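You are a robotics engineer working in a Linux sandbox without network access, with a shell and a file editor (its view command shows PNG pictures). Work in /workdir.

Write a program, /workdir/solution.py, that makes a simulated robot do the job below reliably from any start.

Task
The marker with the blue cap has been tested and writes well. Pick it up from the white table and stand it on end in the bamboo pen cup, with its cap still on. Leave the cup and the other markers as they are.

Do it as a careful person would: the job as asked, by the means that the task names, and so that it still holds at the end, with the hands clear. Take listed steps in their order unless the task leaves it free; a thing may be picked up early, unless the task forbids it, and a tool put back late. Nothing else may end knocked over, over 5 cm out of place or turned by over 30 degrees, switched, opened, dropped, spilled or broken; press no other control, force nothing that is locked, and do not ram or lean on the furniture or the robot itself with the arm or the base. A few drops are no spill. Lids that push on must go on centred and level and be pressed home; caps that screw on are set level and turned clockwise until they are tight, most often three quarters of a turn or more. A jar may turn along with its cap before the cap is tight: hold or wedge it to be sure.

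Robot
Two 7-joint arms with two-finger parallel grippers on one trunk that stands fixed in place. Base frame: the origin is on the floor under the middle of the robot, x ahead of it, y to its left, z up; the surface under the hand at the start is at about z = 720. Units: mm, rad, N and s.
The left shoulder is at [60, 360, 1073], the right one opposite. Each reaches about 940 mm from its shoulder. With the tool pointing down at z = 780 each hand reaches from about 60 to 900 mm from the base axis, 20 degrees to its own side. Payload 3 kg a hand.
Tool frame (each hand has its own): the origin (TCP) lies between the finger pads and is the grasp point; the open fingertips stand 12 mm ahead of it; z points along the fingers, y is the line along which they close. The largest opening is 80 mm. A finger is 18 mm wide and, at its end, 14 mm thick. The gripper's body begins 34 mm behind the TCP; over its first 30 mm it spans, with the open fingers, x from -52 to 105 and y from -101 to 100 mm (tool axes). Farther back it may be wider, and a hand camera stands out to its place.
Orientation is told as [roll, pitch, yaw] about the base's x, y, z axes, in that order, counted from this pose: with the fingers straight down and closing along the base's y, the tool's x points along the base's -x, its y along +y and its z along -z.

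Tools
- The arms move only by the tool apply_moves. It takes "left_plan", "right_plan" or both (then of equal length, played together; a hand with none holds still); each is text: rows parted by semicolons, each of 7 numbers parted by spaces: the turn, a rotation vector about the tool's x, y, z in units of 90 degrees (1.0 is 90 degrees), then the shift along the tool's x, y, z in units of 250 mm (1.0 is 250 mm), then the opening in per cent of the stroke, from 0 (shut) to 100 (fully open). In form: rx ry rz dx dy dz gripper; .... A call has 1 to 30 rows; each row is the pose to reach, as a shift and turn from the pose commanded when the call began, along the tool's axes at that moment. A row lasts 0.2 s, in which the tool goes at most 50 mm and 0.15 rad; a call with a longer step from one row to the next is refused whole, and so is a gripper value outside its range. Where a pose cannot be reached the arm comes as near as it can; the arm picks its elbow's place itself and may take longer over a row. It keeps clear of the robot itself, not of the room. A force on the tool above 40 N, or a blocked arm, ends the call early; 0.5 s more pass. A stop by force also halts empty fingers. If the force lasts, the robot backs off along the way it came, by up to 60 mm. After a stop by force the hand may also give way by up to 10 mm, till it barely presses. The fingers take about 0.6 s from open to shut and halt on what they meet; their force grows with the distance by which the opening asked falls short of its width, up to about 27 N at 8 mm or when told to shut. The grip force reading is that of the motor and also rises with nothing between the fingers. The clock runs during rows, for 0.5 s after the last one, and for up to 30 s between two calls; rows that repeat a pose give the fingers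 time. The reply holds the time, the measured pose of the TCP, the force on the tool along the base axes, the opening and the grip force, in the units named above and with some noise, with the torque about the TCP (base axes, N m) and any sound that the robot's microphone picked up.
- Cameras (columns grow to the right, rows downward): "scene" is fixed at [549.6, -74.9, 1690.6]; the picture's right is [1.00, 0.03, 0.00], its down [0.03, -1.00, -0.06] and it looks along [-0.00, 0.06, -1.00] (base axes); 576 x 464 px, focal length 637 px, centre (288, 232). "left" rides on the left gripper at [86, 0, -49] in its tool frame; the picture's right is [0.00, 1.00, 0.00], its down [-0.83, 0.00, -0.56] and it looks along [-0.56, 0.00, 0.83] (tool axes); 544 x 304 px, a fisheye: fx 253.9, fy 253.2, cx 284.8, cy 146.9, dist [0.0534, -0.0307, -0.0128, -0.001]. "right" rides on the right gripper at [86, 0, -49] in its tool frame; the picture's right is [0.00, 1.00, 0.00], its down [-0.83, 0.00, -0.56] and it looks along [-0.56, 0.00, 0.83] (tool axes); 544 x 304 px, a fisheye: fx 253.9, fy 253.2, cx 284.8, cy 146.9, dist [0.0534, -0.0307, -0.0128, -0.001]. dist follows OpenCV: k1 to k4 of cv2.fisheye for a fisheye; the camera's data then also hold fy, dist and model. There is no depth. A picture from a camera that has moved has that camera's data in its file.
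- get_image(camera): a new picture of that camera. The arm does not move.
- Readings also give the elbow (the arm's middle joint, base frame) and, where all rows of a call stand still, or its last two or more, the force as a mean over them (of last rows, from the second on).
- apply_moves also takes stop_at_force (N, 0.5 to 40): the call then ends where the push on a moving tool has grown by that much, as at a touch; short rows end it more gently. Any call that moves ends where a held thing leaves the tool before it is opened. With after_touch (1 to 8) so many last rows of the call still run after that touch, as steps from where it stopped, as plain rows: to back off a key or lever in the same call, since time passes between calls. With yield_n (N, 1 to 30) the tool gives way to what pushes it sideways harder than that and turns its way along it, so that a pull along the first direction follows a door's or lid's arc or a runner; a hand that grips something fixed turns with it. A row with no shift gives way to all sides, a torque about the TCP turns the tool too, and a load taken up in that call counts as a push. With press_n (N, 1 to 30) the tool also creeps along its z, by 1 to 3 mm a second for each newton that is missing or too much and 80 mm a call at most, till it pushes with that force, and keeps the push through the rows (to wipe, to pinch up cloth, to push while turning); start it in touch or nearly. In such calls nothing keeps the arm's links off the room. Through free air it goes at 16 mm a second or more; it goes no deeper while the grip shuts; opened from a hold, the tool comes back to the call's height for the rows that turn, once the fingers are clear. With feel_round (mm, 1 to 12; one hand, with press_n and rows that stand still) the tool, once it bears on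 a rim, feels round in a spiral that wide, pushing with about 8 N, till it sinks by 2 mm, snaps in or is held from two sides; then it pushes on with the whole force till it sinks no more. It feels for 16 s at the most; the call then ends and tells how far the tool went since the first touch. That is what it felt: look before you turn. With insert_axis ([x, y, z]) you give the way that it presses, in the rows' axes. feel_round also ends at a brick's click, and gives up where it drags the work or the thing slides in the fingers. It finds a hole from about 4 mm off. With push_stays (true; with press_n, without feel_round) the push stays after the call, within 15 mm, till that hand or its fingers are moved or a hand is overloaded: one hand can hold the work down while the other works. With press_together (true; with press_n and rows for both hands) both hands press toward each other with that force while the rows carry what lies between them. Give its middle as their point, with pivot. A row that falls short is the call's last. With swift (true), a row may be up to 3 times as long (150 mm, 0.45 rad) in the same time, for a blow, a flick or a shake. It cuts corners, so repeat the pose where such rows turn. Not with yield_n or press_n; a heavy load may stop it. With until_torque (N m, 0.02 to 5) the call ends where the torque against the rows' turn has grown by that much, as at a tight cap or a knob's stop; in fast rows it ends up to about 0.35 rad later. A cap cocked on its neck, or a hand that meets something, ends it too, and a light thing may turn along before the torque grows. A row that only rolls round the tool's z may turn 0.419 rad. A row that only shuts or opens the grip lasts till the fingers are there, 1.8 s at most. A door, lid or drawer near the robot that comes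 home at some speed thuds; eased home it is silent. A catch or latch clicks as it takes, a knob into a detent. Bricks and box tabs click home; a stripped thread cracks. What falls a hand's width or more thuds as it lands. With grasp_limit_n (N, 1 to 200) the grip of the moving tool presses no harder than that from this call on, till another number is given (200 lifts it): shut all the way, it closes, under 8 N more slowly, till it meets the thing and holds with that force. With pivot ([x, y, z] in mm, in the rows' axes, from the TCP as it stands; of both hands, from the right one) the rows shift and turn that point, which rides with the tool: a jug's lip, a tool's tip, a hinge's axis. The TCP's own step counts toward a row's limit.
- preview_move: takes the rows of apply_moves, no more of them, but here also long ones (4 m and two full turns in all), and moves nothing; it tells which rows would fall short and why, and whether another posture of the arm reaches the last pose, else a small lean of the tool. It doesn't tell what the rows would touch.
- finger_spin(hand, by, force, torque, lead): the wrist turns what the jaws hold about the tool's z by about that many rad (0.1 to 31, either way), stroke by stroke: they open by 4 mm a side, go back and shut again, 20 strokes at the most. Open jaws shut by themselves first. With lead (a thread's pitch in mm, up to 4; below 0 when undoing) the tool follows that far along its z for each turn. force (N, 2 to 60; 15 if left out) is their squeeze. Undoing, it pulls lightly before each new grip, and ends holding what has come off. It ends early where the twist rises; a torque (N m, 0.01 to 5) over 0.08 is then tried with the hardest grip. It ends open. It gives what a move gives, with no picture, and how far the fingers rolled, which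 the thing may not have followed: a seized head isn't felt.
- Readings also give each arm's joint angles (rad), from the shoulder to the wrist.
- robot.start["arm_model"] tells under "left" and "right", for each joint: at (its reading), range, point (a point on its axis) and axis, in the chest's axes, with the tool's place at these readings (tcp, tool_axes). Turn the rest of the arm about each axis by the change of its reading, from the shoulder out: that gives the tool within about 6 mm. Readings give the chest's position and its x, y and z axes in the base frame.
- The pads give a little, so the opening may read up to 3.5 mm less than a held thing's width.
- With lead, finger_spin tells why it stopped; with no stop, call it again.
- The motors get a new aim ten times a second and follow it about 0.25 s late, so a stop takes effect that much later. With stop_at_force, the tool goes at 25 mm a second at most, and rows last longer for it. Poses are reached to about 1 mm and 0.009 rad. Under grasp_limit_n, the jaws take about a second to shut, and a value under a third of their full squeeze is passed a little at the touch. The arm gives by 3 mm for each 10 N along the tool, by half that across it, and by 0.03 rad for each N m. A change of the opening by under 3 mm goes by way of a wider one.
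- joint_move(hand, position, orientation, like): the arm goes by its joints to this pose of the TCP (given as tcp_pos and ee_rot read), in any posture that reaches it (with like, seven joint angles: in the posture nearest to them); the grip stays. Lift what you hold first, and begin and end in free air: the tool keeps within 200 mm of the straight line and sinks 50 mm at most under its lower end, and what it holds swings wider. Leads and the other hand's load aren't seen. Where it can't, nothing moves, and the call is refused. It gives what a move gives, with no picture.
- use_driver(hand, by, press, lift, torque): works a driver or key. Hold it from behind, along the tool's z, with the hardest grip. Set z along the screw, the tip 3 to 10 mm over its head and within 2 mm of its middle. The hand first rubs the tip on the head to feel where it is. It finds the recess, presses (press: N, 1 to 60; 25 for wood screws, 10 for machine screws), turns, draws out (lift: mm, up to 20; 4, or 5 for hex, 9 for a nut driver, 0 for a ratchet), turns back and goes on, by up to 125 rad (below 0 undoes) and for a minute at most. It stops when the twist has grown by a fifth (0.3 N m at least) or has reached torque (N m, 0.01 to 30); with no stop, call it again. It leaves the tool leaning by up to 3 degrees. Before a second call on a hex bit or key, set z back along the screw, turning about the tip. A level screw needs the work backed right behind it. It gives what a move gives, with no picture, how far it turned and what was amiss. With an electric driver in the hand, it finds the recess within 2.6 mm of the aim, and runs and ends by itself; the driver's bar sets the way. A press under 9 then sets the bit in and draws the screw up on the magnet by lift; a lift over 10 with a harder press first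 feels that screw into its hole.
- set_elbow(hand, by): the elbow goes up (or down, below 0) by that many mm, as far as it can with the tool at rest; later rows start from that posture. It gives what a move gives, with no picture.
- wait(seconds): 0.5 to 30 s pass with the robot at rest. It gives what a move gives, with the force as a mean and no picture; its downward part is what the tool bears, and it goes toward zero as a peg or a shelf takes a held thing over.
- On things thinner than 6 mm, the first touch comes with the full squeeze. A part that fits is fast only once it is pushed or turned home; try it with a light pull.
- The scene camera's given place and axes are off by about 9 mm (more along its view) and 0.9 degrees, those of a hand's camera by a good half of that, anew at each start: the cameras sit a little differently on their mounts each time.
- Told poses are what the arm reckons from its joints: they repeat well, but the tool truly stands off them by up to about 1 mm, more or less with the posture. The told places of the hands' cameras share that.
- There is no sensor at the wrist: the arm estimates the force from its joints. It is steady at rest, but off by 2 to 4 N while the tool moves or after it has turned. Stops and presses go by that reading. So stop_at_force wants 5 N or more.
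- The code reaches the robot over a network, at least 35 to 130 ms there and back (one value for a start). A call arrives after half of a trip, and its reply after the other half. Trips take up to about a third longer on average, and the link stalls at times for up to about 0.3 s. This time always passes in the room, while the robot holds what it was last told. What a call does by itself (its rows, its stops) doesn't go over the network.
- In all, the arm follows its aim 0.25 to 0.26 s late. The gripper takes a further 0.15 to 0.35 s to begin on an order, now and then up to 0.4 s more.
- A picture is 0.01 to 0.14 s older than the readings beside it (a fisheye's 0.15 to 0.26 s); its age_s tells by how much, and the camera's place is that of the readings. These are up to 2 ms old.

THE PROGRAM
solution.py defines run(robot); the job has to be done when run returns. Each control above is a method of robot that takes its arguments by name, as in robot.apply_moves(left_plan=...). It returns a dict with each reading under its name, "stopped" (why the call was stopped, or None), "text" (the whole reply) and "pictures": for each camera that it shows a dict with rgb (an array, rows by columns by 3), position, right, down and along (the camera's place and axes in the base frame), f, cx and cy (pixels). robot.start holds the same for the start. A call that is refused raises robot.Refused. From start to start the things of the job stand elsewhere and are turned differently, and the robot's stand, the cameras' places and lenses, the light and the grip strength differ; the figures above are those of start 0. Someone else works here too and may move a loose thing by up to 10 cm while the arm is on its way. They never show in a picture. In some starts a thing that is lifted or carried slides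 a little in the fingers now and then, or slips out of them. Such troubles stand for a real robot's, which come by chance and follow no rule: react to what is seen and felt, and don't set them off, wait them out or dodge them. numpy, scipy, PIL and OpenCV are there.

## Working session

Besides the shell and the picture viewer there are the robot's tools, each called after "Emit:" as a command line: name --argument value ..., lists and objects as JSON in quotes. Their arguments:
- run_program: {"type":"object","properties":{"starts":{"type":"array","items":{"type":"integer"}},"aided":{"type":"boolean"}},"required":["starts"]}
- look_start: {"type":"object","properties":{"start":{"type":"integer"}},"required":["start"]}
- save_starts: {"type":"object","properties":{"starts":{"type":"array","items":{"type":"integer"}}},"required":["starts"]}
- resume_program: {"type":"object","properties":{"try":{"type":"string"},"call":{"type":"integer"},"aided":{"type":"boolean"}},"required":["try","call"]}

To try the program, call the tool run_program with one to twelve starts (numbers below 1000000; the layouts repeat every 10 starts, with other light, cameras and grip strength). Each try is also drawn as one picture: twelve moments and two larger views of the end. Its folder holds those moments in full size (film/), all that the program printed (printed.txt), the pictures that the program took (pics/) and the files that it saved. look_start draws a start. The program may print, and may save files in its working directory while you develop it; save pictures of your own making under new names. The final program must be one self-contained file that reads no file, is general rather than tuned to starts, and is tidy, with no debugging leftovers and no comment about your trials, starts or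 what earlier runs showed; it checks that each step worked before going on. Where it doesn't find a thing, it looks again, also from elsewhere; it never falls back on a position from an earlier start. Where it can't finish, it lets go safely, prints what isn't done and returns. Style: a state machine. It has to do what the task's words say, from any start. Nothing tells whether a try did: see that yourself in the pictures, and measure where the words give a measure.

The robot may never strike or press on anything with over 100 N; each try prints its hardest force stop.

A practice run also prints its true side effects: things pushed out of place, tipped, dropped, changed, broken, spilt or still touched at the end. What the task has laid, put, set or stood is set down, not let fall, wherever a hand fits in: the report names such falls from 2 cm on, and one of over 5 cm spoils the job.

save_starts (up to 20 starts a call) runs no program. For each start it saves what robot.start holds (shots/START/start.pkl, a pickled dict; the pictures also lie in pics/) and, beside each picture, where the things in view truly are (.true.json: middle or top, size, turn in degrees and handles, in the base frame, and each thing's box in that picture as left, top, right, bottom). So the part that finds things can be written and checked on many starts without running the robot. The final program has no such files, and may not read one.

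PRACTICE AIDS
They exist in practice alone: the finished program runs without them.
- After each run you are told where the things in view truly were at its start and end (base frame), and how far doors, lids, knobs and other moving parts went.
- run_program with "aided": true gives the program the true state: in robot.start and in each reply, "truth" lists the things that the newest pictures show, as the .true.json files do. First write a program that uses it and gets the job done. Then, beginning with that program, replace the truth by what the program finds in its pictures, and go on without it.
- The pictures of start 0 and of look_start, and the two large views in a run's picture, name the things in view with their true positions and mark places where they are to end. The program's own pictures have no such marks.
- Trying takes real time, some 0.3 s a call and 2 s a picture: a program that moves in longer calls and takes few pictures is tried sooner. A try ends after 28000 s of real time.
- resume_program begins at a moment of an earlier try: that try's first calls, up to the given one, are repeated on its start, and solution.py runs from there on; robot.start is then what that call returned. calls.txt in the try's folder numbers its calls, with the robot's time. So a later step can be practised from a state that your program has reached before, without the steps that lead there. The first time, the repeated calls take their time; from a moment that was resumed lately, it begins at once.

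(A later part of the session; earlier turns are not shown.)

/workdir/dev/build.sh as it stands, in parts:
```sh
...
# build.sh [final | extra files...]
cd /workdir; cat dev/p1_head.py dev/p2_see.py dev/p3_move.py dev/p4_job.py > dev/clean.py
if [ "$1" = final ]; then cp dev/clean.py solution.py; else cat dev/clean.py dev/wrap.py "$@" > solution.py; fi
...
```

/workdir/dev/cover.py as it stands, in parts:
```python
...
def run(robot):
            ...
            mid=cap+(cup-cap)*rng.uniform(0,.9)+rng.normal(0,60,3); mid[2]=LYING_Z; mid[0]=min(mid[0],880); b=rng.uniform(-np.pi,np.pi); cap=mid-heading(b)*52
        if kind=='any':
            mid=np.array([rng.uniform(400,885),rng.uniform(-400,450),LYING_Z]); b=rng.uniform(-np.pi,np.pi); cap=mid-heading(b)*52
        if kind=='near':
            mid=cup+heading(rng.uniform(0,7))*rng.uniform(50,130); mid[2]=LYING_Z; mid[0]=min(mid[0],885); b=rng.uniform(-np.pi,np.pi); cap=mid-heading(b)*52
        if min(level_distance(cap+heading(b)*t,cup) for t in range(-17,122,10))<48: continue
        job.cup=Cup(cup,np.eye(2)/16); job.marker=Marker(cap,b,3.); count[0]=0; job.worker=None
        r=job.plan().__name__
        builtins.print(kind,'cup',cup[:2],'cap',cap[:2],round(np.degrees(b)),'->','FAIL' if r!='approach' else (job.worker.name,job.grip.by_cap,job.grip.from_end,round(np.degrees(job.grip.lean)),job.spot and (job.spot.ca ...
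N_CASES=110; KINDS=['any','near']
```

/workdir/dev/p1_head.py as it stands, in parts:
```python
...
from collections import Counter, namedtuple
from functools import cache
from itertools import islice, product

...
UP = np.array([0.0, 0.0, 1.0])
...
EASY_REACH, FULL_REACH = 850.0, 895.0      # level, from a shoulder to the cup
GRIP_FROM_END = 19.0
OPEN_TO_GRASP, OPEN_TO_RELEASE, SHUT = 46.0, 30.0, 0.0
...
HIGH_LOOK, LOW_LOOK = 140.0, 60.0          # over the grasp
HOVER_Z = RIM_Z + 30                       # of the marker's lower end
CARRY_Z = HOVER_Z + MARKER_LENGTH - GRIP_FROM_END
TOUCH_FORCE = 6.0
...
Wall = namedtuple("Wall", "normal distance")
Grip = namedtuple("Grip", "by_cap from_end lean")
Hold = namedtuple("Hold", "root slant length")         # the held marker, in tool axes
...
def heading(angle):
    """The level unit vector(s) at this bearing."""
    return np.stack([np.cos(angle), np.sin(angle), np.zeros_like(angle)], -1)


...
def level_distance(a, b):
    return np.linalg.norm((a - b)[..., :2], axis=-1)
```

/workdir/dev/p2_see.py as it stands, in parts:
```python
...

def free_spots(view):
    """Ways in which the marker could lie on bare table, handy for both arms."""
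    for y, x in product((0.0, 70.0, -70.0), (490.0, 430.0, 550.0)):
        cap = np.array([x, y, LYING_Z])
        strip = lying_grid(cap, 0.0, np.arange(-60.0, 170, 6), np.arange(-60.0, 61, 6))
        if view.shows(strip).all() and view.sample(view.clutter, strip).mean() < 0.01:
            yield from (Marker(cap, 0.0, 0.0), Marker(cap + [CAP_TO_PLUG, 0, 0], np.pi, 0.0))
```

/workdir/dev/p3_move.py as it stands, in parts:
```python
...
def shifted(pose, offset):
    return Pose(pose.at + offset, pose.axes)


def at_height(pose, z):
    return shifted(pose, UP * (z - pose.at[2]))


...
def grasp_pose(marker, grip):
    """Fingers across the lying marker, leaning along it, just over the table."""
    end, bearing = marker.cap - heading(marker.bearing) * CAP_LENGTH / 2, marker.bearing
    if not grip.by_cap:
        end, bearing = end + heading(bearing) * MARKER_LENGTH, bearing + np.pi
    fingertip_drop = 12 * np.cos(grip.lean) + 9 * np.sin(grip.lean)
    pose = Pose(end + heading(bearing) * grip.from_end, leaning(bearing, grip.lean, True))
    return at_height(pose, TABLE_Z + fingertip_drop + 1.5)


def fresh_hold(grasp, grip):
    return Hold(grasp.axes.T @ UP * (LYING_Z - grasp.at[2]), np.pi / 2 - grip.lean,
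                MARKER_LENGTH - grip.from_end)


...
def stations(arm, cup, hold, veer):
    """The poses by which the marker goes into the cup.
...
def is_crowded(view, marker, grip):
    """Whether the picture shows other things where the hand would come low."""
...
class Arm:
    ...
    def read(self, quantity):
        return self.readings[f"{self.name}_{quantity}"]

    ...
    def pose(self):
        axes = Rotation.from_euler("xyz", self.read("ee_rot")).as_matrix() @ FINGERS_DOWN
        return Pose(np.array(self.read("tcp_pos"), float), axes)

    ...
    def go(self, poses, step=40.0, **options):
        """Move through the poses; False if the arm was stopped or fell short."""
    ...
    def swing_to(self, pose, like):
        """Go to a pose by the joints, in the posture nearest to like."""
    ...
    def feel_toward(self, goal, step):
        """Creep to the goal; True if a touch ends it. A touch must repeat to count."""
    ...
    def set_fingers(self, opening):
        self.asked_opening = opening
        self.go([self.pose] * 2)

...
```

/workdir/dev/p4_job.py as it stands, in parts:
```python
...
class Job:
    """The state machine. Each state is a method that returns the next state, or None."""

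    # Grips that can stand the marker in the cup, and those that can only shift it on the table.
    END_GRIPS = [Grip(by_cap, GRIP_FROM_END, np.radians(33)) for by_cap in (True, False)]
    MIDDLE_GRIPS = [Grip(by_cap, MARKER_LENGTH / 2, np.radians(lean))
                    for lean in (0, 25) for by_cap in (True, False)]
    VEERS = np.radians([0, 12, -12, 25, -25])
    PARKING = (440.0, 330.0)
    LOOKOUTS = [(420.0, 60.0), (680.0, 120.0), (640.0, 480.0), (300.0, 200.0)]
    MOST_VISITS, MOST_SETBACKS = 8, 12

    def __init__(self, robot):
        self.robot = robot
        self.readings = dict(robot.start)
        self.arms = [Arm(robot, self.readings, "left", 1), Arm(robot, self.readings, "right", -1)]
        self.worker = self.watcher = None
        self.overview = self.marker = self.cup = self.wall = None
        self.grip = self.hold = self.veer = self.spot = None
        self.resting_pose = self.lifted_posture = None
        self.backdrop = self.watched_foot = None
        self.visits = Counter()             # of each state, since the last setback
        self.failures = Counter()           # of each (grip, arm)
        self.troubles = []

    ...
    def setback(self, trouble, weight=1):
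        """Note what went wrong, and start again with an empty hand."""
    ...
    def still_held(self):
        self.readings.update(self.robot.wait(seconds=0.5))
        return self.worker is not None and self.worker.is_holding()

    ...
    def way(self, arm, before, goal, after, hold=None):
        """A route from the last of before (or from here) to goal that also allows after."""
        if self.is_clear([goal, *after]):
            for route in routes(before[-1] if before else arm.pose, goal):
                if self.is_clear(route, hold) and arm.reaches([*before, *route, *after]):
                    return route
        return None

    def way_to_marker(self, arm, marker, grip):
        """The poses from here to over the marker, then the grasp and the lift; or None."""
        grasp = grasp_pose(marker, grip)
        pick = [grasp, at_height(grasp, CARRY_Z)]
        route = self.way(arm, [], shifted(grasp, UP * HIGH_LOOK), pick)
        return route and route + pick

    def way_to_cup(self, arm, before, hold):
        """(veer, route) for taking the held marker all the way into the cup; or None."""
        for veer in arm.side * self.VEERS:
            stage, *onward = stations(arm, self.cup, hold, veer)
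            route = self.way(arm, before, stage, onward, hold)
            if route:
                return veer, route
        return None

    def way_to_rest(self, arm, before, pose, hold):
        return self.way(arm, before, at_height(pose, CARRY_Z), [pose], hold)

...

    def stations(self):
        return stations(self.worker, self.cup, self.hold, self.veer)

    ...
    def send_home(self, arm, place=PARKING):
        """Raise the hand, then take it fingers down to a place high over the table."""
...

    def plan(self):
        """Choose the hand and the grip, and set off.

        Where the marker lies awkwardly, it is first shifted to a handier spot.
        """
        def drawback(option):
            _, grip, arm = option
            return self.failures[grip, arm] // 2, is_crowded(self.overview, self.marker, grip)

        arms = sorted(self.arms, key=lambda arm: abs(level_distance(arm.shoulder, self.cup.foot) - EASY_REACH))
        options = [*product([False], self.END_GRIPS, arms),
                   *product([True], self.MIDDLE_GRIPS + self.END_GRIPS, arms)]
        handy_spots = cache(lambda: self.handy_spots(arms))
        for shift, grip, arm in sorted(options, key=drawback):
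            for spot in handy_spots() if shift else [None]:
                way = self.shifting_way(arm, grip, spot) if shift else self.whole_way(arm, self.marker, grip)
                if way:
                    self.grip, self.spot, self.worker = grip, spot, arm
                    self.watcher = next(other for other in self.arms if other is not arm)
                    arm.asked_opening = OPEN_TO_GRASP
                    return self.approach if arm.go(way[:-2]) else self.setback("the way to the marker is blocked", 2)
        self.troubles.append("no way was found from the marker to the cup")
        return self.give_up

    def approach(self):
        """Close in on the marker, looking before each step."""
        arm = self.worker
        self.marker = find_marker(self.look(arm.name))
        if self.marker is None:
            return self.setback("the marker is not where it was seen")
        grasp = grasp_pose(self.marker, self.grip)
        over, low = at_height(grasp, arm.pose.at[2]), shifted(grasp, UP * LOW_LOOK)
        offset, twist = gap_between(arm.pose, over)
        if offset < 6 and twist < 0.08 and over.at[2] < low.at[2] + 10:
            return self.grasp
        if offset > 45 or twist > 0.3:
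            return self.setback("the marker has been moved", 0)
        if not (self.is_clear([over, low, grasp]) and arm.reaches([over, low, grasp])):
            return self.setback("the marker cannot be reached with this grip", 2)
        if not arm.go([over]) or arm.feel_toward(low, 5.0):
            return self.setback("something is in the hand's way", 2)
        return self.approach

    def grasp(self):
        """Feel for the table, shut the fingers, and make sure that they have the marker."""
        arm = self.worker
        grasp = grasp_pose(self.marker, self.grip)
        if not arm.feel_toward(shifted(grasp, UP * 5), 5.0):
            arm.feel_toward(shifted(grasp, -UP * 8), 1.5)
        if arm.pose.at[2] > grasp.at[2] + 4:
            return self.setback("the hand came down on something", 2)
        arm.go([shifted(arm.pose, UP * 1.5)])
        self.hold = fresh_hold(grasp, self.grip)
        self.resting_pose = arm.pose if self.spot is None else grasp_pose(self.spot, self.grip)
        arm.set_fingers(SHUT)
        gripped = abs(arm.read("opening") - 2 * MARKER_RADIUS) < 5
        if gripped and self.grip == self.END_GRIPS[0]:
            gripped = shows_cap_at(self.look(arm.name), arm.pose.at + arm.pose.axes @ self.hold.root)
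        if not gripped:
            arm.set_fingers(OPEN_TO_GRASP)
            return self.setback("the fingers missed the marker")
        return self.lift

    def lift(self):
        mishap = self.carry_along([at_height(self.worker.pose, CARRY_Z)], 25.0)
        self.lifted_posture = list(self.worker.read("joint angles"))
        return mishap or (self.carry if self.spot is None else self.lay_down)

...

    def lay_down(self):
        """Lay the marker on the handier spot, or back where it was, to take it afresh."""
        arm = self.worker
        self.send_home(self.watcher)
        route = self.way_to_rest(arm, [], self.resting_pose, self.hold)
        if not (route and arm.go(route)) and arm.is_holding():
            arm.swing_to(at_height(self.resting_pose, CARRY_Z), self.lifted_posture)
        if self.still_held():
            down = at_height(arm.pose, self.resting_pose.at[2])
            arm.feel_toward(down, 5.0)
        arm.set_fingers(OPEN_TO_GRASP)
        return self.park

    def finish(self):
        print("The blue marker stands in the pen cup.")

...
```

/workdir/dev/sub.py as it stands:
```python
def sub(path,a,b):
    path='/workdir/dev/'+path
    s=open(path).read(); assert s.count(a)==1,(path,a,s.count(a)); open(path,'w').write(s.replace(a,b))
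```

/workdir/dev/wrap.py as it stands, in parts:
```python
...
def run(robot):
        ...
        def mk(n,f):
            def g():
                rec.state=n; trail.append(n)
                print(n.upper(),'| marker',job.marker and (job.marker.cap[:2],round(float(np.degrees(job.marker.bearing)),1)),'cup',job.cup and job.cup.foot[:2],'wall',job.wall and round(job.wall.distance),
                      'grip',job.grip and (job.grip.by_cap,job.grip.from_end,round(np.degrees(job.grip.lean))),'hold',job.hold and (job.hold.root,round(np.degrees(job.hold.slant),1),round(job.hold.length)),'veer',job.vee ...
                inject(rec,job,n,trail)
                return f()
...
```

```bash
cd /workdir/dev && python3 - <<'E'
from sub import sub
import re
def cut(path,a,b):
    s=open(path).read(); i=s.index(a); j=s.index(b,i); open(path,'w').write(s[:i]+s[j:])
s=open('p2_see.py').read(); open('p2_see.py','w').write(s[:s.index('def free_spots')])
sub('p1_head.py','from functools import cache\nfrom itertools import islice, product','from itertools import product')
sub('p1_head.py','"by_cap from_end lean"','"by_cap lean"')
sub('p3_move.py','heading(bearing) * grip.from_end','heading(bearing) * GRIP_FROM_END')
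sub('p3_move.py','MARKER_LENGTH - grip.from_end','MARKER_LENGTH - GRIP_FROM_END')
sub('p3_move.py','Fingers across the lying marker, leaning along it','Fingers across one end of the lying marker, leaning along it')
j='p4_job.py'
cut(j,'    # Grips that can stand','    VEERS')
sub(j,'    VEERS =','    GRIPS = [Grip(by_cap, np.radians(lean)) for lean in (33, 40) for by_cap in (True, False)]\n    VEERS =')
sub(j,'self.grip = self.hold = self.veer = self.spot = None','self.grip = self.hold = self.veer = None')
sub(j,'self.resting_pose = self.lifted_posture = None','self.picked_at = self.lifted_posture = None')
cut(j,'    def way_to_marker','    def way_to_cup')
cut(j,'    def way_to_rest','    def stations(self)')
cut(j,'    def plan(self)','    def approach')
sub(j,'    def approach','''    def plan(self):
        """Choose the hand and the grip with which the whole job is in reach, and set off."""
        def drawbacks(option):
            grip, arm = option
            return (self.failures[option] // 2, is_crowded(self.overview, self.marker, grip),
                    self.GRIPS.index(grip), abs(level_distance(arm.shoulder, self.cup.foot) - EASY_REACH))

        for grip, arm in sorted(product(self.GRIPS, self.arms), key=drawbacks):
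            grasp = grasp_pose(self.marker, grip)
            pick = [grasp, at_height(grasp, CARRY_Z)]
            route = self.way(arm, [], shifted(grasp, UP * HIGH_LOOK), pick)
            if route and self.way_to_cup(arm, route + pick, fresh_hold(grasp, grip)):
                self.grip, self.worker = grip, arm
                self.watcher = next(other for other in self.arms if other is not arm)
                arm.asked_opening = OPEN_TO_GRASP
                return self.approach if arm.go(route) else self.setback("the way to the marker is blocked", 2)
        self.troubles.append("no way was found from the marker to the cup")
        return self.give_up

    def approach''')
sub(j,'''        self.hold = fresh_hold(grasp, self.grip)
        self.resting_pose = arm.pose if self.spot is None else grasp_pose(self.spot, self.grip)
''','''        self.hold, self.picked_at = fresh_hold(grasp, self.grip), arm.pose
''')
sub(j,'self.grip == self.END_GRIPS[0]','self.grip.by_cap')
sub(j,'mishap or (self.carry if self.spot is None else self.lay_down)','mishap or self.carry')
cut(j,'    def lay_down','    def finish')
sub(j,'    def finish','''    def lay_down(self):
        """Put the marker back where it was taken from, to take it afresh."""
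        arm = self.worker
        self.send_home(self.watcher)
        above = at_height(self.picked_at, CARRY_Z)
        route = self.way(arm, [], above, [self.picked_at], self.hold)
        if not (route and arm.go(route)) and self.still_held():
            arm.swing_to(above, self.lifted_posture)
        if self.still_held():
            arm.feel_toward(at_height(arm.pose, self.picked_at.at[2]), 5.0)
        arm.set_fingers(OPEN_TO_GRASP)
        return self.park

    def finish''')
sub('wrap.py',",'spot',job.spot and (job.spot.cap[:2],round(job.spot.bearing))","")
sub('wrap.py',"job.grip.from_end,","")
sub('cover.py',"job.grip.from_end,","")
sub('cover.py',",job.spot and (job.spot.cap[:2],round(job.spot.bearing))","")
E
cat > fault_drop.py <<'E'

# ---- fault injection: the fingers lose the marker once, at a moment chosen by the start's light
def _seed(rec): return int(rec.start['pictures']['scene']['rgb'][::7,::7].sum())
def inject(rec,job,n,trail):
    if getattr(job,'_done',False): return
    rng=np.random.default_rng(_seed(rec)); where=WHERE[rng.integers(len(WHERE))]; share=rng.uniform(.1,1)
    arm=job.worker
    def drop():
        arm.set_fingers(30.); arm.set_fingers(SHUT); job._done=True
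        print('INJECT drop',where,arm.pose.at.round())
    if n=='lift' and where=='lift':
        arm.go([shifted(arm.pose,UP*240*share)]); drop()
    if n=='carry' and where=='carry':
        job.veer,route=job.way_to_cup(arm,[],job.hold); arm.go(route[:int(share*8)+1]); drop()
    if n=='align' and where=='gate': drop()
    if n=='insert' and where=='hover': drop()
WHERE=['lift','carry','carry','carry','gate','hover']
E
cd .. && dev/build.sh dev/fault_drop.py
```

```text
924 solution.py
```

Emit:
run_program --starts '[30,31,32,33,34,35,36,37,38,39]' --aided true

```text
start 30: the program ran to its end; ended at 70 s after 58 calls; force stops 0; side effects: none; picture: runs/012_start30/film.png
truly, at the start (base frame, mm): marker middle [534.0, 0.0, 728.0], turned -90.0 degrees; pen cup middle [735.0, -34.0, 773.0], turned 11.0 degrees; refill pot cap middle [505.0, -225.0, 772.0], turned -2.0 degrees; refill pot cap middle [510.0, -305.0, 772.0], turned -16.0 degrees; ink refill pot middle [505.0, -225.0, 748.0], turned -2.0 degrees; ink refill pot middle [510.0, -305.0, 748.0], turned -16.0 degrees; refill pot cap middle [500.0, -385.0, 772.0], turned -32.0 degrees; ink refill pot middle [500.0, -385.0, 748.0], turned -32.0 degrees; paper strip middle [731.0, 276.0, 724.0], its own corners [[582.0, 322.0, 720.0], [583.0, 229.0, 738.0], [880.0, 232.0, 733.0], [879.0, 326.0, 720.0]], 100% lying open; marker cap middle [479.0, 0.0, 729.0], turned -90.0 degrees; marker middle [647.0, -267.0, 728.0], turned -30.0 degrees; marker cap middle [619.0, -315.0, 729.0], turned -30.0 degrees; ruler middle [488.0, 290.0, 721.0], turned -88.0 degrees
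truly, at the end (base frame, mm): marker middle [736.0, -22.0, 794.0], turned 51.0 degrees; pen cup middle [735.0, -34.0, 773.0], turned 11.0 degrees; refill pot cap middle [510.0, -305.0, 772.0], turned -16.0 degrees; refill pot cap middle [500.0, -385.0, 772.0], turned -32.0 degrees; refill pot cap middle [505.0, -225.0, 772.0], turned -2.0 degrees; ink refill pot middle [510.0, -305.0, 748.0], turned -16.0 degrees; ink refill pot middle [500.0, -385.0, 748.0], turned -32.0 degrees; ink refill pot middle [505.0, -225.0, 748.0], turned -2.0 degrees; ruler middle [488.0, 290.0, 721.0], turned -88.0 degrees; marker cap middle [556.0, 439.0, 729.0], turned -70.0 degrees; marker cap middle [619.0, -315.0, 729.0], turned -30.0 degrees; marker middle [647.0, -267.0, 728.0], turned -30.0 degrees; marker middle [608.0, 458.0, 728.0], turned -70.0 degrees; marker cap middle [541.0, 568.0, 732.0], turned 2.0 degrees; marker cap middle [649.0, 500.0, 729.0], turned -90.0 degrees
INJECT drop hover [725. -37. 981.]
Setback: the marker slipped out of the fingers
The blue marker stands in the pen cup.

start 31: the program ran to its end; ended at 166 s after 147 calls; force stops 0; side effects: none; picture: runs/012_start31/film.png
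truly, at the start (base frame, mm): marker middle [534.0, 50.0, 728.0], turned -90.0 degrees; pen cup middle [716.0, 171.0, 773.0], turned -113.0 degrees; refill pot cap middle [505.0, -175.0, 772.0], turned -2.0 degrees; refill pot cap middle [510.0, -255.0, 772.0], turned -16.0 degrees; ruler middle [488.0, 340.0, 721.0], turned -88.0 degrees; marker middle [647.0, -217.0, 728.0], turned -30.0 degrees; ink refill pot middle [505.0, -175.0, 748.0], turned -2.0 degrees; marker cap middle [556.0, 488.0, 729.0], turned -70.0 degrees; marker cap middle [619.0, -265.0, 729.0], turned -30.0 degrees; ink refill pot middle [510.0, -255.0, 748.0], turned -16.0 degrees; paper strip middle [731.0, 326.0, 724.0], its own corners [[582.0, 372.0, 720.0], [583.0, 279.0, 738.0], [880.0, 282.0, 733.0], [879.0, 376.0, 720.0]], 100% lying open; marker middle [608.0, 507.0, 728.0], turned -70.0 degrees; refill pot cap middle [500.0, -335.0, 772.0], turned -32.0 degrees; marker cap middle [649.0, 550.0, 729.0], turned -90.0 degrees; ink refill pot middle [500.0, -335.0, 748.0], turned -32.0 degrees; marker middle [704.0, 550.0, 728.0], turned -90.0 degrees
truly, at the end (base frame, mm): marker middle [720.0, 178.0, 801.0], turned 176.0 degrees; pen cup middle [716.0, 171.0, 773.0], turned -113.0 degrees; ink refill pot middle [505.0, -175.0, 748.0], turned -2.0 degrees; marker cap middle [719.0, 178.0, 746.0], turned 176.0 degrees; marker middle [647.0, -217.0, 728.0], turned -30.0 degrees; paper strip middle [726.0, 334.0, 724.0], its own corners [[572.0, 358.0, 720.0], [586.0, 266.0, 738.0], [880.0, 312.0, 733.0], [865.0, 405.0, 720.0]], 100% lying open; ruler middle [488.0, 340.0, 721.0], turned -88.0 degrees; marker cap middle [619.0, -265.0, 729.0], turned -30.0 degrees; marker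 cap middle [556.0, 488.0, 729.0], turned -70.0 degrees; marker middle [608.0, 507.0, 728.0], turned -70.0 degrees; marker cap middle [649.0, 550.0, 729.0], turned -90.0 degrees; marker middle [704.0, 550.0, 728.0], turned -90.0 degrees; edge clip middle [936.0, 408.0, 711.0], turned -90.0 degrees
Setback: the fingers missed the marker
Setback: the fingers missed the marker
INJECT drop gate [668. 217. 975.]
Setback: the marker slipped out of the fingers
The blue marker stands in the pen cup.

start 32: the program ran to its end; ended at 63 s after 58 calls; force stops 0; side effects: none; picture: runs/012_start32/film.png
truly, at the start (base frame, mm): marker middle [534.0, -50.0, 728.0], turned -90.0 degrees; pen cup middle [717.0, -104.0, 773.0], turned 22.0 degrees; refill pot cap middle [505.0, -275.0, 772.0], turned -2.0 degrees; refill pot cap middle [510.0, -355.0, 772.0], turned -16.0 degrees; refill pot cap middle [500.0, -435.0, 772.0], turned -32.0 degrees; ink refill pot middle [505.0, -275.0, 748.0], turned -2.0 degrees; ink refill pot middle [510.0, -355.0, 748.0], turned -16.0 degrees; marker middle [647.0, -317.0, 728.0], turned -30.0 degrees; marker cap middle [619.0, -365.0, 729.0], turned -30.0 degrees; ink refill pot middle [500.0, -435.0, 748.0], turned -32.0 degrees; paper strip middle [731.0, 226.0, 724.0], its own corners [[582.0, 272.0, 720.0], [583.0, 179.0, 738.0], [880.0, 182.0, 733.0], [879.0, 276.0, 720.0]], 100% lying open; ruler middle [488.0, 240.0, 721.0], turned -88.0 degrees
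truly, at the end (base frame, mm): marker middle [720.0, -105.0, 795.0], turned 59.0 degrees; pen cup middle [717.0, -104.0, 773.0], turned 22.0 degrees; refill pot cap middle [510.0, -355.0, 772.0], turned -16.0 degrees; refill pot cap middle [505.0, -275.0, 772.0], turned -2.0 degrees; refill pot cap middle [500.0, -435.0, 772.0], turned -32.0 degrees; ink refill pot middle [510.0, -355.0, 748.0], turned -16.0 degrees; ink refill pot middle [505.0, -275.0, 748.0], turned -2.0 degrees; ink refill pot middle [500.0, -435.0, 748.0], turned -32.0 degrees; ruler middle [488.0, 240.0, 721.0], turned -88.0 degrees; marker cap middle [556.0, 389.0, 729.0], turned -70.0 degrees; marker cap middle [619.0, -365.0, 729.0], turned -30.0 degrees; marker middle [608.0, 408.0, 728.0], turned -70.0 degrees; marker cap middle [541.0, 518.0, 732.0], turned 2.0 degrees; marker middle [647.0, -317.0, 728.0], turned -30.0 degrees; marker middle [508.0, 567.0, 731.0], turned -2.0 degrees; marker cap middle [649.0, 450.0, 729.0], turned -90.0 degrees
INJECT drop hover [714. -99. 995.]
Setback: the marker slipped out of the fingers
The blue marker stands in the pen cup.

start 33: the program ran to its end; ended at 108 s after 85 calls; force stops 0; side effects: none; picture: runs/012_start33/film.png
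truly, at the start (base frame, mm): marker middle [534.0, -50.0, 728.0], turned -90.0 degrees; pen cup middle [752.0, 41.0, 773.0], turned -124.0 degrees; ruler middle [488.0, 240.0, 721.0], turned -88.0 degrees; refill pot cap middle [505.0, -275.0, 772.0], turned -2.0 degrees; refill pot cap middle [510.0, -355.0, 772.0], turned -16.0 degrees; marker cap middle [556.0, 388.0, 729.0], turned -70.0 degrees; refill pot cap middle [500.0, -435.0, 772.0], turned -32.0 degrees; ink refill pot middle [505.0, -275.0, 748.0], turned -2.0 degrees; ink refill pot middle [510.0, -355.0, 748.0], turned -16.0 degrees; paper strip middle [731.0, 226.0, 724.0], its own corners [[582.0, 272.0, 720.0], [583.0, 179.0, 738.0], [880.0, 182.0, 733.0], [879.0, 276.0, 720.0]], 100% lying open; marker middle [647.0, -317.0, 728.0], turned -30.0 degrees; marker cap middle [619.0, -365.0, 729.0], turned -30.0 degrees; marker middle [608.0, 407.0, 728.0], turned -70.0 degrees; ink refill pot middle [500.0, -435.0, 748.0], turned -32.0 degrees; marker cap middle [479.0, -50.0, 729.0], turned -90.0 degrees; marker cap middle [649.0, 450.0, 729.0], turned -90.0 degrees
truly, at the end (base frame, mm): marker middle [754.0, 46.0, 795.0], turned -116.0 degrees; pen cup middle [752.0, 41.0, 773.0], turned -124.0 degrees; marker cap middle [754.0, 46.0, 850.0], turned -116.0 degrees; paper strip middle [731.0, 226.0, 724.0], its own corners [[582.0, 272.0, 720.0], [583.0, 179.0, 738.0], [880.0, 182.0, 733.0], [879.0, 276.0, 720.0]], 100% lying open; ruler middle [488.0, 240.0, 721.0], turned -88.0 degrees; marker cap middle [556.0, 388.0, 729.0], turned -70.0 degrees; marker middle [608.0, 407.0, 728.0], turned -70.0 degrees; marker cap middle [649.0, 450.0, 729.0], turned -90.0 degrees; marker middle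 [704.0, 450.0, 728.0], turned -90.0 degrees; refill pot cap middle [505.0, -275.0, 772.0], turned -2.0 degrees; marker middle [647.0, -317.0, 728.0], turned -30.0 degrees; ink refill pot middle [505.0, -275.0, 748.0], turned -2.0 degrees; marker cap middle [541.0, 518.0, 732.0], turned 2.0 degrees; edge clip middle [936.0, 308.0, 711.0], turned -90.0 degrees; refill pot cap middle [510.0, -355.0, 772.0], turned -16.0 degrees; marker cap middle [619.0, -365.0, 729.0], turned -30.0 degrees
INJECT drop carry [549. -67. 976.]
Setback: the marker slipped out of the fingers
The blue marker stands in the pen cup.

start 34: the program ran to its end; ended at 88 s after 76 calls; force stops 0; side effects: none; picture: runs/012_start34/film.png
truly, at the start (base frame, mm): marker middle [534.0, 50.0, 728.0], turned -90.0 degrees; pen cup middle [822.0, -117.0, 773.0], turned -20.0 degrees; refill pot cap middle [510.0, -255.0, 772.0], turned -16.0 degrees; refill pot cap middle [500.0, -335.0, 772.0], turned -32.0 degrees; refill pot cap middle [505.0, -175.0, 772.0], turned -2.0 degrees; marker cap middle [479.0, 50.0, 729.0], turned -90.0 degrees; ink refill pot middle [510.0, -255.0, 748.0], turned -16.0 degrees; marker cap middle [619.0, -265.0, 729.0], turned -30.0 degrees; ink refill pot middle [500.0, -335.0, 748.0], turned -32.0 degrees; ink refill pot middle [505.0, -175.0, 748.0], turned -2.0 degrees; marker middle [647.0, -217.0, 728.0], turned -30.0 degrees; ruler middle [488.0, 340.0, 721.0], turned -88.0 degrees
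truly, at the end (base frame, mm): marker middle [824.0, -113.0, 801.0], turned -105.0 degrees; pen cup middle [822.0, -117.0, 773.0], turned -20.0 degrees; marker middle [647.0, -217.0, 728.0], turned -30.0 degrees; marker cap middle [619.0, -265.0, 729.0], turned -30.0 degrees; refill pot cap middle [510.0, -255.0, 772.0], turned -16.0 degrees; refill pot cap middle [505.0, -175.0, 772.0], turned -2.0 degrees; paper strip middle [731.0, 326.0, 724.0], its own corners [[582.0, 372.0, 720.0], [583.0, 279.0, 738.0], [880.0, 282.0, 733.0], [879.0, 376.0, 720.0]], 100% lying open; ink refill pot middle [510.0, -255.0, 748.0], turned -16.0 degrees; refill pot cap middle [500.0, -335.0, 772.0], turned -32.0 degrees; ink refill pot middle [505.0, -175.0, 748.0], turned -2.0 degrees; ink refill pot middle [500.0, -335.0, 748.0], turned -32.0 degrees; ruler middle [488.0, 340.0, 721.0], turned -88.0 degrees; edge clip middle [936.0, 408.0, 711.0], turned -90.0 degrees
INJECT drop lift [474.  50. 895.]
Setback: the marker slipped out of the fingers
The blue marker stands in the pen cup.

start 35: the program ran to its end; ended at 103 s after 83 calls; force stops 0; side effects: none; picture: runs/012_start35/film.png
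truly, at the start (base frame, mm): marker middle [534.0, 0.0, 728.0], turned -90.0 degrees; pen cup middle [893.0, -9.0, 773.0], turned -101.0 degrees; ruler middle [488.0, 290.0, 721.0], turned -88.0 degrees; refill pot cap middle [505.0, -225.0, 772.0], turned -2.0 degrees; refill pot cap middle [510.0, -305.0, 772.0], turned -16.0 degrees; ink refill pot middle [505.0, -225.0, 748.0], turned -2.0 degrees; marker cap middle [556.0, 438.0, 729.0], turned -70.0 degrees; ink refill pot middle [510.0, -305.0, 748.0], turned -16.0 degrees; marker middle [647.0, -267.0, 728.0], turned -30.0 degrees; refill pot cap middle [500.0, -385.0, 772.0], turned -32.0 degrees; marker cap middle [479.0, 0.0, 729.0], turned -90.0 degrees; marker cap middle [619.0, -315.0, 729.0], turned -30.0 degrees; marker middle [608.0, 457.0, 728.0], turned -70.0 degrees; paper strip middle [731.0, 276.0, 724.0], its own corners [[582.0, 322.0, 720.0], [583.0, 229.0, 738.0], [880.0, 232.0, 733.0], [879.0, 326.0, 720.0]], 100% lying open; ink refill pot middle [500.0, -385.0, 748.0], turned -32.0 degrees; marker cap middle [649.0, 500.0, 729.0], turned -90.0 degrees
truly, at the end (base frame, mm): marker middle [888.0, -20.0, 795.0], turned 172.0 degrees; pen cup middle [893.0, -9.0, 773.0], turned -101.0 degrees; marker cap middle [888.0, -20.0, 850.0], turned 172.0 degrees; paper strip middle [731.0, 276.0, 724.0], its own corners [[582.0, 322.0, 720.0], [583.0, 229.0, 738.0], [880.0, 232.0, 733.0], [879.0, 326.0, 720.0]], 100% lying open; marker middle [647.0, -267.0, 728.0], turned -30.0 degrees; edge clip middle [936.0, 358.0, 711.0], turned -90.0 degrees; marker cap middle [619.0, -315.0, 729.0], turned -30.0 degrees; refill pot cap middle [505.0, -225.0, 772.0], turned -2.0 degrees; ruler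 middle [488.0, 290.0, 721.0], turned -88.0 degrees; ink refill pot middle [505.0, -225.0, 748.0], turned -2.0 degrees; marker middle [704.0, 500.0, 728.0], turned -90.0 degrees; refill pot cap middle [510.0, -305.0, 772.0], turned -16.0 degrees; ink refill pot middle [510.0, -305.0, 748.0], turned -16.0 degrees; refill pot cap middle [500.0, -385.0, 772.0], turned -32.0 degrees
INJECT drop carry [635. -55. 977.]
Setback: the marker slipped out of the fingers
The blue marker stands in the pen cup.

start 36: the program ran to its end; ended at 122 s after 113 calls; force stops 0; side effects: none; picture: runs/012_start36/film.png
truly, at the start (base frame, mm): marker middle [584.0, 50.0, 728.0], turned -90.0 degrees; pen cup middle [817.0, -26.0, 773.0], turned -111.0 degrees; refill pot cap middle [560.0, -255.0, 772.0], turned -16.0 degrees; refill pot cap middle [550.0, -335.0, 772.0], turned -32.0 degrees; refill pot cap middle [555.0, -175.0, 772.0], turned -2.0 degrees; ink refill pot middle [560.0, -255.0, 748.0], turned -16.0 degrees; ink refill pot middle [550.0, -335.0, 748.0], turned -32.0 degrees; ink refill pot middle [555.0, -175.0, 748.0], turned -2.0 degrees; marker cap middle [669.0, -265.0, 729.0], turned -30.0 degrees; marker middle [697.0, -217.0, 728.0], turned -30.0 degrees; ruler middle [538.0, 340.0, 721.0], turned -88.0 degrees; paper strip middle [781.0, 326.0, 724.0], its own corners [[632.0, 372.0, 720.0], [633.0, 279.0, 738.0], [930.0, 282.0, 733.0], [929.0, 376.0, 720.0]], 100% lying open
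truly, at the end (base frame, mm): marker middle [818.0, -26.0, 795.0], turned -127.0 degrees; pen cup middle [817.0, -26.0, 773.0], turned -111.0 degrees; marker cap middle [818.0, -26.0, 850.0], turned -127.0 degrees; marker middle [697.0, -217.0, 728.0], turned -30.0 degrees; refill pot cap middle [555.0, -175.0, 772.0], turned -2.0 degrees; paper strip middle [781.0, 326.0, 724.0], its own corners [[632.0, 372.0, 720.0], [633.0, 279.0, 738.0], [930.0, 282.0, 733.0], [929.0, 376.0, 720.0]], 100% lying open; refill pot cap middle [560.0, -255.0, 772.0], turned -16.0 degrees; marker cap middle [669.0, -265.0, 729.0], turned -30.0 degrees; ink refill pot middle [555.0, -175.0, 748.0], turned -2.0 degrees; ink refill pot middle [560.0, -255.0, 748.0], turned -16.0 degrees; refill pot cap middle [550.0, -335.0, 772.0], turned -32.0 degrees; ink refill pot middle [550.0, -335.0, 748.0], turned -32.0 degrees; marker cap middle [606.0, 489.0, 729.0], turned -70.0 degrees; marker middle [658.0, 508.0, 728.0], turned -70.0 degrees; marker cap middle [699.0, 550.0, 729.0], turned -90.0 degrees; edge clip middle [986.0, 408.0, 711.0], turned -90.0 degrees
INJECT drop gate [758.  36. 976.]
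Setback: the marker slipped out of the fingers
The cup has been moved.
The blue marker stands in the pen cup.

start 37: the program ran to its end; ended at 66 s after 54 calls; force stops 0; side effects: none; picture: runs/012_start37/film.png
truly, at the start (base frame, mm): marker middle [534.0, 50.0, 728.0], turned -90.0 degrees; pen cup middle [706.0, 142.0, 773.0], turned -13.0 degrees; refill pot cap middle [505.0, -175.0, 772.0], turned -2.0 degrees; refill pot cap middle [510.0, -255.0, 772.0], turned -16.0 degrees; ink refill pot middle [505.0, -175.0, 748.0], turned -2.0 degrees; marker middle [647.0, -217.0, 728.0], turned -30.0 degrees; ink refill pot middle [510.0, -255.0, 748.0], turned -16.0 degrees; marker cap middle [619.0, -265.0, 729.0], turned -30.0 degrees; refill pot cap middle [500.0, -335.0, 772.0], turned -32.0 degrees; ink refill pot middle [500.0, -335.0, 748.0], turned -32.0 degrees; marker cap middle [479.0, 50.0, 729.0], turned -90.0 degrees; ruler middle [488.0, 340.0, 721.0], turned -88.0 degrees; marker cap middle [556.0, 488.0, 729.0], turned -70.0 degrees; paper strip middle [731.0, 326.0, 724.0], its own corners [[582.0, 372.0, 720.0], [583.0, 279.0, 738.0], [880.0, 282.0, 733.0], [879.0, 376.0, 720.0]], 100% lying open
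truly, at the end (base frame, mm): marker middle [719.0, 64.0, 728.0], turned 91.0 degrees; pen cup middle [706.0, 142.0, 773.0], turned -13.0 degrees; refill pot cap middle [500.0, -335.0, 772.0], turned -32.0 degrees; refill pot cap middle [510.0, -255.0, 772.0], turned -16.0 degrees; ink refill pot middle [500.0, -335.0, 748.0], turned -32.0 degrees; refill pot cap middle [505.0, -175.0, 772.0], turned -2.0 degrees; ink refill pot middle [510.0, -255.0, 748.0], turned -16.0 degrees; ruler middle [488.0, 340.0, 721.0], turned -88.0 degrees; ink refill pot middle [505.0, -175.0, 748.0], turned -2.0 degrees; marker cap middle [619.0, -265.0, 729.0], turned -30.0 degrees; marker cap middle [556.0, 488.0, 729.0], turned -70.0 degrees; marker middle [647.0, -217.0, 728.0], turned -30.0 degrees; marker middle [608.0, 507.0, 728.0], turned -70.0 degrees
INJECT drop gate [650.  66. 976.]
Setback: the marker slipped out of the fingers
Not done: the blue marker does not stand in the pen cup; no way was found from the marker to the cup

start 38: the program ran to its end; ended at 103 s after 90 calls; force stops 0; side effects: none; picture: runs/012_start38/film.png
truly, at the start (base frame, mm): marker middle [584.0, -50.0, 728.0], turned -90.0 degrees; pen cup middle [747.0, -97.0, 773.0], turned 66.0 degrees; refill pot cap middle [555.0, -275.0, 772.0], turned -2.0 degrees; refill pot cap middle [560.0, -355.0, 772.0], turned -16.0 degrees; ink refill pot middle [555.0, -275.0, 748.0], turned -2.0 degrees; ink refill pot middle [560.0, -355.0, 748.0], turned -16.0 degrees; refill pot cap middle [550.0, -435.0, 772.0], turned -32.0 degrees; marker middle [697.0, -317.0, 728.0], turned -30.0 degrees; marker cap middle [669.0, -365.0, 729.0], turned -30.0 degrees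; ink refill pot middle [550.0, -435.0, 748.0], turned -32.0 degrees; ruler middle [538.0, 240.0, 721.0], turned -88.0 degrees; marker cap middle [529.0, -50.0, 729.0], turned -90.0 degrees; marker cap middle [606.0, 388.0, 729.0], turned -70.0 degrees; marker middle [658.0, 407.0, 728.0], turned -70.0 degrees; paper strip middle [781.0, 226.0, 724.0], its own corners [[632.0, 272.0, 720.0], [633.0, 179.0, 738.0], [930.0, 182.0, 733.0], [929.0, 276.0, 720.0]], 100% lying open
truly, at the end (base frame, mm): marker middle [740.0, -99.0, 795.0], turned -37.0 degrees; pen cup middle [747.0, -97.0, 773.0], turned 66.0 degrees; marker cap middle [740.0, -99.0, 850.0], turned -37.0 degrees; refill pot cap middle [555.0, -275.0, 772.0], turned -2.0 degrees; ink refill pot middle [555.0, -275.0, 748.0], turned -2.0 degrees; ruler middle [538.0, 240.0, 721.0], turned -88.0 degrees; refill pot cap middle [560.0, -355.0, 772.0], turned -16.0 degrees; marker middle [697.0, -317.0, 728.0], turned -30.0 degrees; paper strip middle [781.0, 226.0, 724.0], its own corners [[632.0, 272.0, 720.0], [633.0, 179.0, 738.0], [930.0, 182.0, 733.0], [929.0, 276.0, 720.0]], 100% lying open; ink refill pot middle [560.0, -355.0, 748.0], turned -16.0 degrees; marker cap middle [669.0, -365.0, 729.0], turned -30.0 degrees; refill pot cap middle [550.0, -435.0, 772.0], turned -32.0 degrees; ink refill pot middle [550.0, -435.0, 748.0], turned -32.0 degrees; marker cap middle [606.0, 388.0, 729.0], turned -70.0 degrees; marker middle [658.0, 407.0, 728.0], turned -70.0 degrees; marker cap middle [699.0, 450.0, 729.0], turned -90.0 degrees
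INJECT drop carry [598. -10. 977.]
Setback: the marker slipped out of the fingers
The blue marker stands in the pen cup.

start 39: the program ran to its end; ended at 108 s after 84 calls; force stops 0; side effects: none; picture: runs/012_start39/film.png
truly, at the start (base frame, mm): marker middle [584.0, 0.0, 728.0], turned -90.0 degrees; pen cup middle [810.0, 56.0, 773.0], turned 59.0 degrees; refill pot cap middle [555.0, -225.0, 772.0], turned -2.0 degrees; refill pot cap middle [560.0, -305.0, 772.0], turned -16.0 degrees; refill pot cap middle [550.0, -385.0, 772.0], turned -32.0 degrees; ink refill pot middle [555.0, -225.0, 748.0], turned -2.0 degrees; ink refill pot middle [560.0, -305.0, 748.0], turned -16.0 degrees; ruler middle [538.0, 290.0, 721.0], turned -88.0 degrees; ink refill pot middle [550.0, -385.0, 748.0], turned -32.0 degrees; marker cap middle [669.0, -315.0, 729.0], turned -30.0 degrees; marker middle [697.0, -267.0, 728.0], turned -30.0 degrees; marker cap middle [606.0, 438.0, 729.0], turned -70.0 degrees; paper strip middle [781.0, 276.0, 724.0], its own corners [[632.0, 322.0, 720.0], [633.0, 229.0, 738.0], [930.0, 232.0, 733.0], [929.0, 326.0, 720.0]], 100% lying open; marker middle [658.0, 457.0, 728.0], turned -70.0 degrees; marker cap middle [699.0, 500.0, 729.0], turned -90.0 degrees; marker cap middle [529.0, 0.0, 729.0], turned -90.0 degrees
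truly, at the end (base frame, mm): marker middle [805.0, 125.0, 801.0], turned 3.0 degrees; pen cup middle [802.0, 125.0, 773.0], turned 57.0 degrees; paper strip middle [781.0, 276.0, 724.0], its own corners [[632.0, 322.0, 720.0], [633.0, 229.0, 738.0], [930.0, 232.0, 733.0], [929.0, 326.0, 720.0]], 100% lying open; marker middle [658.0, 457.0, 728.0], turned -70.0 degrees; marker cap middle [606.0, 438.0, 729.0], turned -70.0 degrees; ruler middle [538.0, 290.0, 721.0], turned -88.0 degrees; marker cap middle [699.0, 500.0, 729.0], turned -90.0 degrees; marker middle [754.0, 500.0, 728.0], turned -90.0 degrees; marker cap middle [591.0, 568.0, 732.0], turned 2.0 degrees; refill pot cap middle [555.0, -225.0, 772.0], turned -2.0 degrees; marker middle [697.0, -267.0, 728.0], turned -30.0 degrees; edge clip middle [986.0, 358.0, 711.0], turned -90.0 degrees; ink refill pot middle [555.0, -225.0, 748.0], turned -2.0 degrees; marker middle [558.0, 617.0, 731.0], turned -2.0 degrees; tray of untested markers middle [575.0, 620.0, 727.0], turned -90.0 degrees; marker middle [591.0, 623.0, 731.0], turned 2.0 degrees
INJECT drop carry [705. -56. 977.]
Setback: the marker slipped out of the fingers
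The blue marker stands in the pen cup.
```

```bash
cd /workdir && f() { grep -v -E "preview|wait" runs/$1/notes.txt | sed -E 's/array\(|np.float64|\)|\(//g; s/ +/ /g; s/\[[-0-9., ]{38,}\] //; s/wall.*grip/grip/; s/stopped in row.*/STOP/' | cut -c1-170; }; f 012_start31 | sed -n '8,75p' | grep -v -E "picture|joint_move"; echo; f 012_start39 | grep -E "^[A-Z>]" | cut -c1-110
```

```text
PLAN | marker [481.66, 55.96], -0.7 cup [719.41 170.29] grip None hold None veer None
 apply_moves right t 10.2 [471.9, -52.8, 933.3] F [0.0, 3.1, 8.0] open 45.9 0.1 
 apply_moves right t 12.5 [483.9, 56.4, 876.8] F [-1.8, 3.4, 6.6] open 45.9 0.1 
APPROACH | marker [481.66, 55.96], -0.7 cup [719.41 170.29] grip True, 33 hold None veer None
 apply_moves right t 13.4 [479.2, 45.0, 876.3] F [-0.8, 3.9, 6.6] open 45.9 0.0 
 apply_moves right t 17.2 [478.9, 44.8, 796.8] F [-1.4, -0.4, -0.3] open 45.9 0.0 
APPROACH | marker [476.76, 45.33], 0.2 cup [719.41 170.29] grip True, 33 hold None veer None
GRASP | marker [477.39, 43.63], 0.3 cup [719.41 170.29] grip True, 33 hold None veer None
 apply_moves right t 20.2 [479.7, 43.6, 740.9] F [1.2, -0.4, 1.3] open 45.9 0.1 
 apply_moves right t 22.3 [479.2, 43.8, 734.9] F [0.0, 0.3, 0.1] open 45.9 0.0 STOP
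 apply_moves right t 23.1 [479.0, 43.7, 736.0] F [-0.9, 0.8, -0.6] open 45.9 0.1 
 apply_moves right t 24.6 [479.0, 43.7, 736.1] F [-0.5, 0.7, -0.4] open 15.9 24.0 
 apply_moves right t 26.1 [479.0, 43.7, 736.1] F [-0.3, 0.7, -0.8] open 45.9 0.0 
>> Setback: the fingers missed the marker
PARK | marker [477.39, 43.63], 0.3 cup [719.41 170.29] grip True, 33 hold [-4.34, -0. , 6.68], 57.0, 119 veer None
 apply_moves left t 29.3 [440.2, 330.2, 1080.1] F [-0.1, -1.8, 0.8] open 80.1 0.0 
 apply_moves right t 31.5 [441.0, 43.5, 1025.5] F [-0.3, 1.3, -1.0] open 45.9 0.0 
SURVEY | marker [477.39, 43.63], 0.3 cup [719.41 170.29] grip True, 33 hold [-4.34, -0. , 6.68], 57.0, 119 veer None
PLAN | marker [482.61, 51.35], 0.7 cup [719.33 171.05] grip True, 33 hold [-4.34, -0. , 6.68], 57.0, 119 veer None
 apply_moves right t 39.8 [472.3, -55.7, 934.2] F [-0.8, 0.6, -1.7] open 45.9 0.1 
 apply_moves right t 42.2 [485.5, 52.0, 876.2] F [-0.3, -0.4, -2.0] open 45.9 0.0 
APPROACH | marker [482.61, 51.35], 0.7 cup [719.33 171.05] grip True, 33 hold [-4.34, -0. , 6.68], 57.0, 119 veer None
 apply_moves right t 43.1 [479.3, 39.6, 876.3] F [-0.5, 0.5, -1.9] open 45.9 0.0 
 apply_moves right t 46.8 [480.4, 40.4, 796.9] F [-0.2, 0.3, 1.8] open 45.9 0.2 
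APPROACH | marker [478.26, 40.36], 1.5 cup [719.33 171.05] grip True, 33 hold [-4.34, -0. , 6.68], 57.0, 119 veer None
GRASP | marker [477.82, 38.93], 1.6 cup [719.33 171.05] grip True, 33 hold [-4.34, -0. , 6.68], 57.0, 119 veer None
 apply_moves right t 49.9 [479.7, 38.7, 741.0] F [0.4, 0.1, 0.6] open 45.9 0.1 
 apply_moves right t 51.9 [480.1, 39.3, 734.9] F [0.0, 0.0, -0.1] open 45.9 0.1 STOP
 apply_moves right t 52.6 [480.0, 39.3, 736.4] F [0.1, -0.1, -0.6] open 45.9 0.0 
 apply_moves right t 54.2 [480.1, 39.3, 736.4] F [0.0, -0.4, -0.5] open 15.9 23.7 
 apply_moves right t 55.8 [480.1, 39.3, 736.4] F [0.2, -0.6, -0.5] open 45.9 0.0 
>> Setback: the fingers missed the marker
PARK | marker [477.82, 38.93], 1.6 cup [719.33 171.05] grip True, 33 hold [-4.34, -0. , 6.68], 57.0, 119 veer None
 apply_moves left t 59.2 [440.2, 330.2, 1080.1] F [0.0, -0.9, -1.6] open 80.1 0.1 
 apply_moves right t 61.6 [440.9, 38.9, 1026.0] F [0.1, 0.2, -0.1] open 45.9 0.1 
SURVEY | marker [477.82, 38.93], 1.6 cup [719.33 171.05] grip True, 33 hold [-4.34, -0. , 6.68], 57.0, 119 veer None
PLAN | marker [483.6, 46. ], 1.9 cup [719.25 171.1 ] grip True, 33 hold [-4.34, -0. , 6.68], 57.0, 119 veer None
 apply_moves left t 70.0 [472.3, 125.9, 934.3] F [0.4, 1.3, -4.0] open 45.9 0.0 
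 apply_moves left t 72.4 [485.0, 45.8, 876.4] F [0.2, 2.7, -3.0] open 45.9 0.1 
APPROACH | marker [483.6, 46. ], 1.9 cup [719.25 171.1 ] grip True, 33 hold [-4.34, -0. , 6.68], 57.0, 119 veer None
 apply_moves left t 73.2 [476.1, 32.6, 876.3] F [-0.5, 1.8, -2.5] open 45.9 0.1 
 apply_moves left t 77.0 [475.2, 32.1, 796.6] F [0.1, -1.2, 0.4] open 45.9 0.0 
APPROACH | marker [473.2, 32.5], 1.6 cup [719.25 171.1 ] grip True, 33 hold [-4.34, -0. , 6.68], 57.0, 119 veer None
GRASP | marker [473.14, 33.62], 1.6 cup [719.25 171.1 ] grip True, 33 hold [-4.34, -0. , 6.68], 57.0, 119 veer None
 apply_moves left t 80.0 [475.6, 33.1, 741.2] F [0.0, -0.1, 0.9] open 45.9 0.0 
 apply_moves left t 82.0 [474.5, 33.4, 735.5] F [-0.2, 0.6, 0.6] open 45.9 0.0 STOP
 apply_moves left t 82.7 [474.9, 33.6, 737.3] F [0.0, 1.5, -0.9] open 45.9 0.0 
 apply_moves left t 84.3 [475.0, 33.7, 737.3] F [-0.7, -0.1, -2.6] open 15.6 24.2 
LIFT | marker [473.14, 33.62], 1.6 cup [719.25 171.1 ] grip True, 33 hold [-4.34, -0. , 6.68], 57.0, 119 veer None
 apply_moves left t 86.9 [474.8, 34.9, 975.4] F [0.9, 1.1, -4.1] open 15.6 24.3 
CARRY | marker [473.14, 33.62], 1.6 cup [719.25 171.1 ] grip True, 33 hold [-4.34, -0. , 6.68], 57.0, 119 veer None

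PARK | marker None cup None grip None hold None veer None
SURVEY | marker None cup None grip None hold None veer None
PLAN | marker [520.07, 5.89], 0.1 cup [820.7 58.61] grip None hold None veer None
APPROACH | marker [520.07, 5.89], 0.1 cup [820.7 58.61] grip True, 33 hold None veer None
APPROACH | marker [519.11, 3.72], -0.4 cup [820.7 58.61] grip True, 33 hold None veer None
GRASP | marker [519.25, 5.16], -0.3 cup [820.7 58.61] grip True, 33 hold None veer None
LIFT | marker [519.25, 5.16], -0.3 cup [820.7 58.61] grip True, 33 hold [-4.34, -0. , 6.68], 57.0, 119 veer No
CARRY | marker [519.25, 5.16], -0.3 cup [820.7 58.61] grip True, 33 hold [-4.34, -0. , 6.68], 57.0, 119 veer N
>> INJECT drop carry [705. -56. 977.]
>> Setback: the marker slipped out of the fingers
PARK | marker [519.25, 5.16], -0.3 cup [802.73 53.98] grip True, 33 hold [-4.34, -0. , 6.68], 57.0, 119 veer -
SURVEY | marker [519.25, 5.16], -0.3 cup [802.73 53.98] grip True, 33 hold [-4.34, -0. , 6.68], 57.0, 119 veer
PLAN | marker [704.77, 69.17], -95.2 cup [821.22 58.87] grip True, 33 hold [-4.34, -0. , 6.68], 57.0, 119 veer
APPROACH | marker [704.77, 69.17], -95.2 cup [821.22 58.87] grip False, 33 hold [-4.34, -0. , 6.68], 57.0, 119
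APPROACH | marker [716.77, 59.26], -95.8 cup [821.22 58.87] grip False, 33 hold [-4.34, -0. , 6.68], 57.0, 119
GRASP | marker [716.41, 61.46], -95.6 cup [821.22 58.87] grip False, 33 hold [-4.34, -0. , 6.68], 57.0, 119 ve
LIFT | marker [716.41, 61.46], -95.6 cup [821.22 58.87] grip False, 33 hold [-4.34, -0. , 6.68], 57.0, 119 vee
CARRY | marker [716.41, 61.46], -95.6 cup [821.22 58.87] grip False, 33 hold [-4.34, -0. , 6.68], 57.0, 119 ve
STAGE | marker [716.41, 61.46], -95.6 cup [788.56 124.26] grip False, 33 hold [-4.34, -0. , 6.68], 57.0, 119 v
ALIGN | marker [716.41, 61.46], -95.6 cup [803.56 121.4 ] grip False, 33 hold [-4.34, -0. , 6.68], 57.0, 119 v
ALIGN | marker [716.41, 61.46], -95.6 cup [803.56 121.4 ] grip False, 33 hold [ 8.34, -0. , 12.84], 57.0, 119 
INSERT | marker [716.41, 61.46], -95.6 cup [803.56 121.4 ] grip False, 33 hold [10.03, -0. , 12.06], 57.0, 119
RELEASE | marker [716.41, 61.46], -95.6 cup [803.56 121.4 ] grip False, 33 hold [10.03, -0. , 12.06], 57.0, 11
VERIFY | marker [716.41, 61.46], -95.6 cup [803.56 121.4 ] grip False, 33 hold [10.03, -0. , 12.06], 57.0, 119
FINISH | marker [716.41, 61.46], -95.6 cup [803.56 121.4 ] grip False, 33 hold [10.03, -0. , 12.06], 57.0, 119
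>> The blue marker stands in the pen cup.
```

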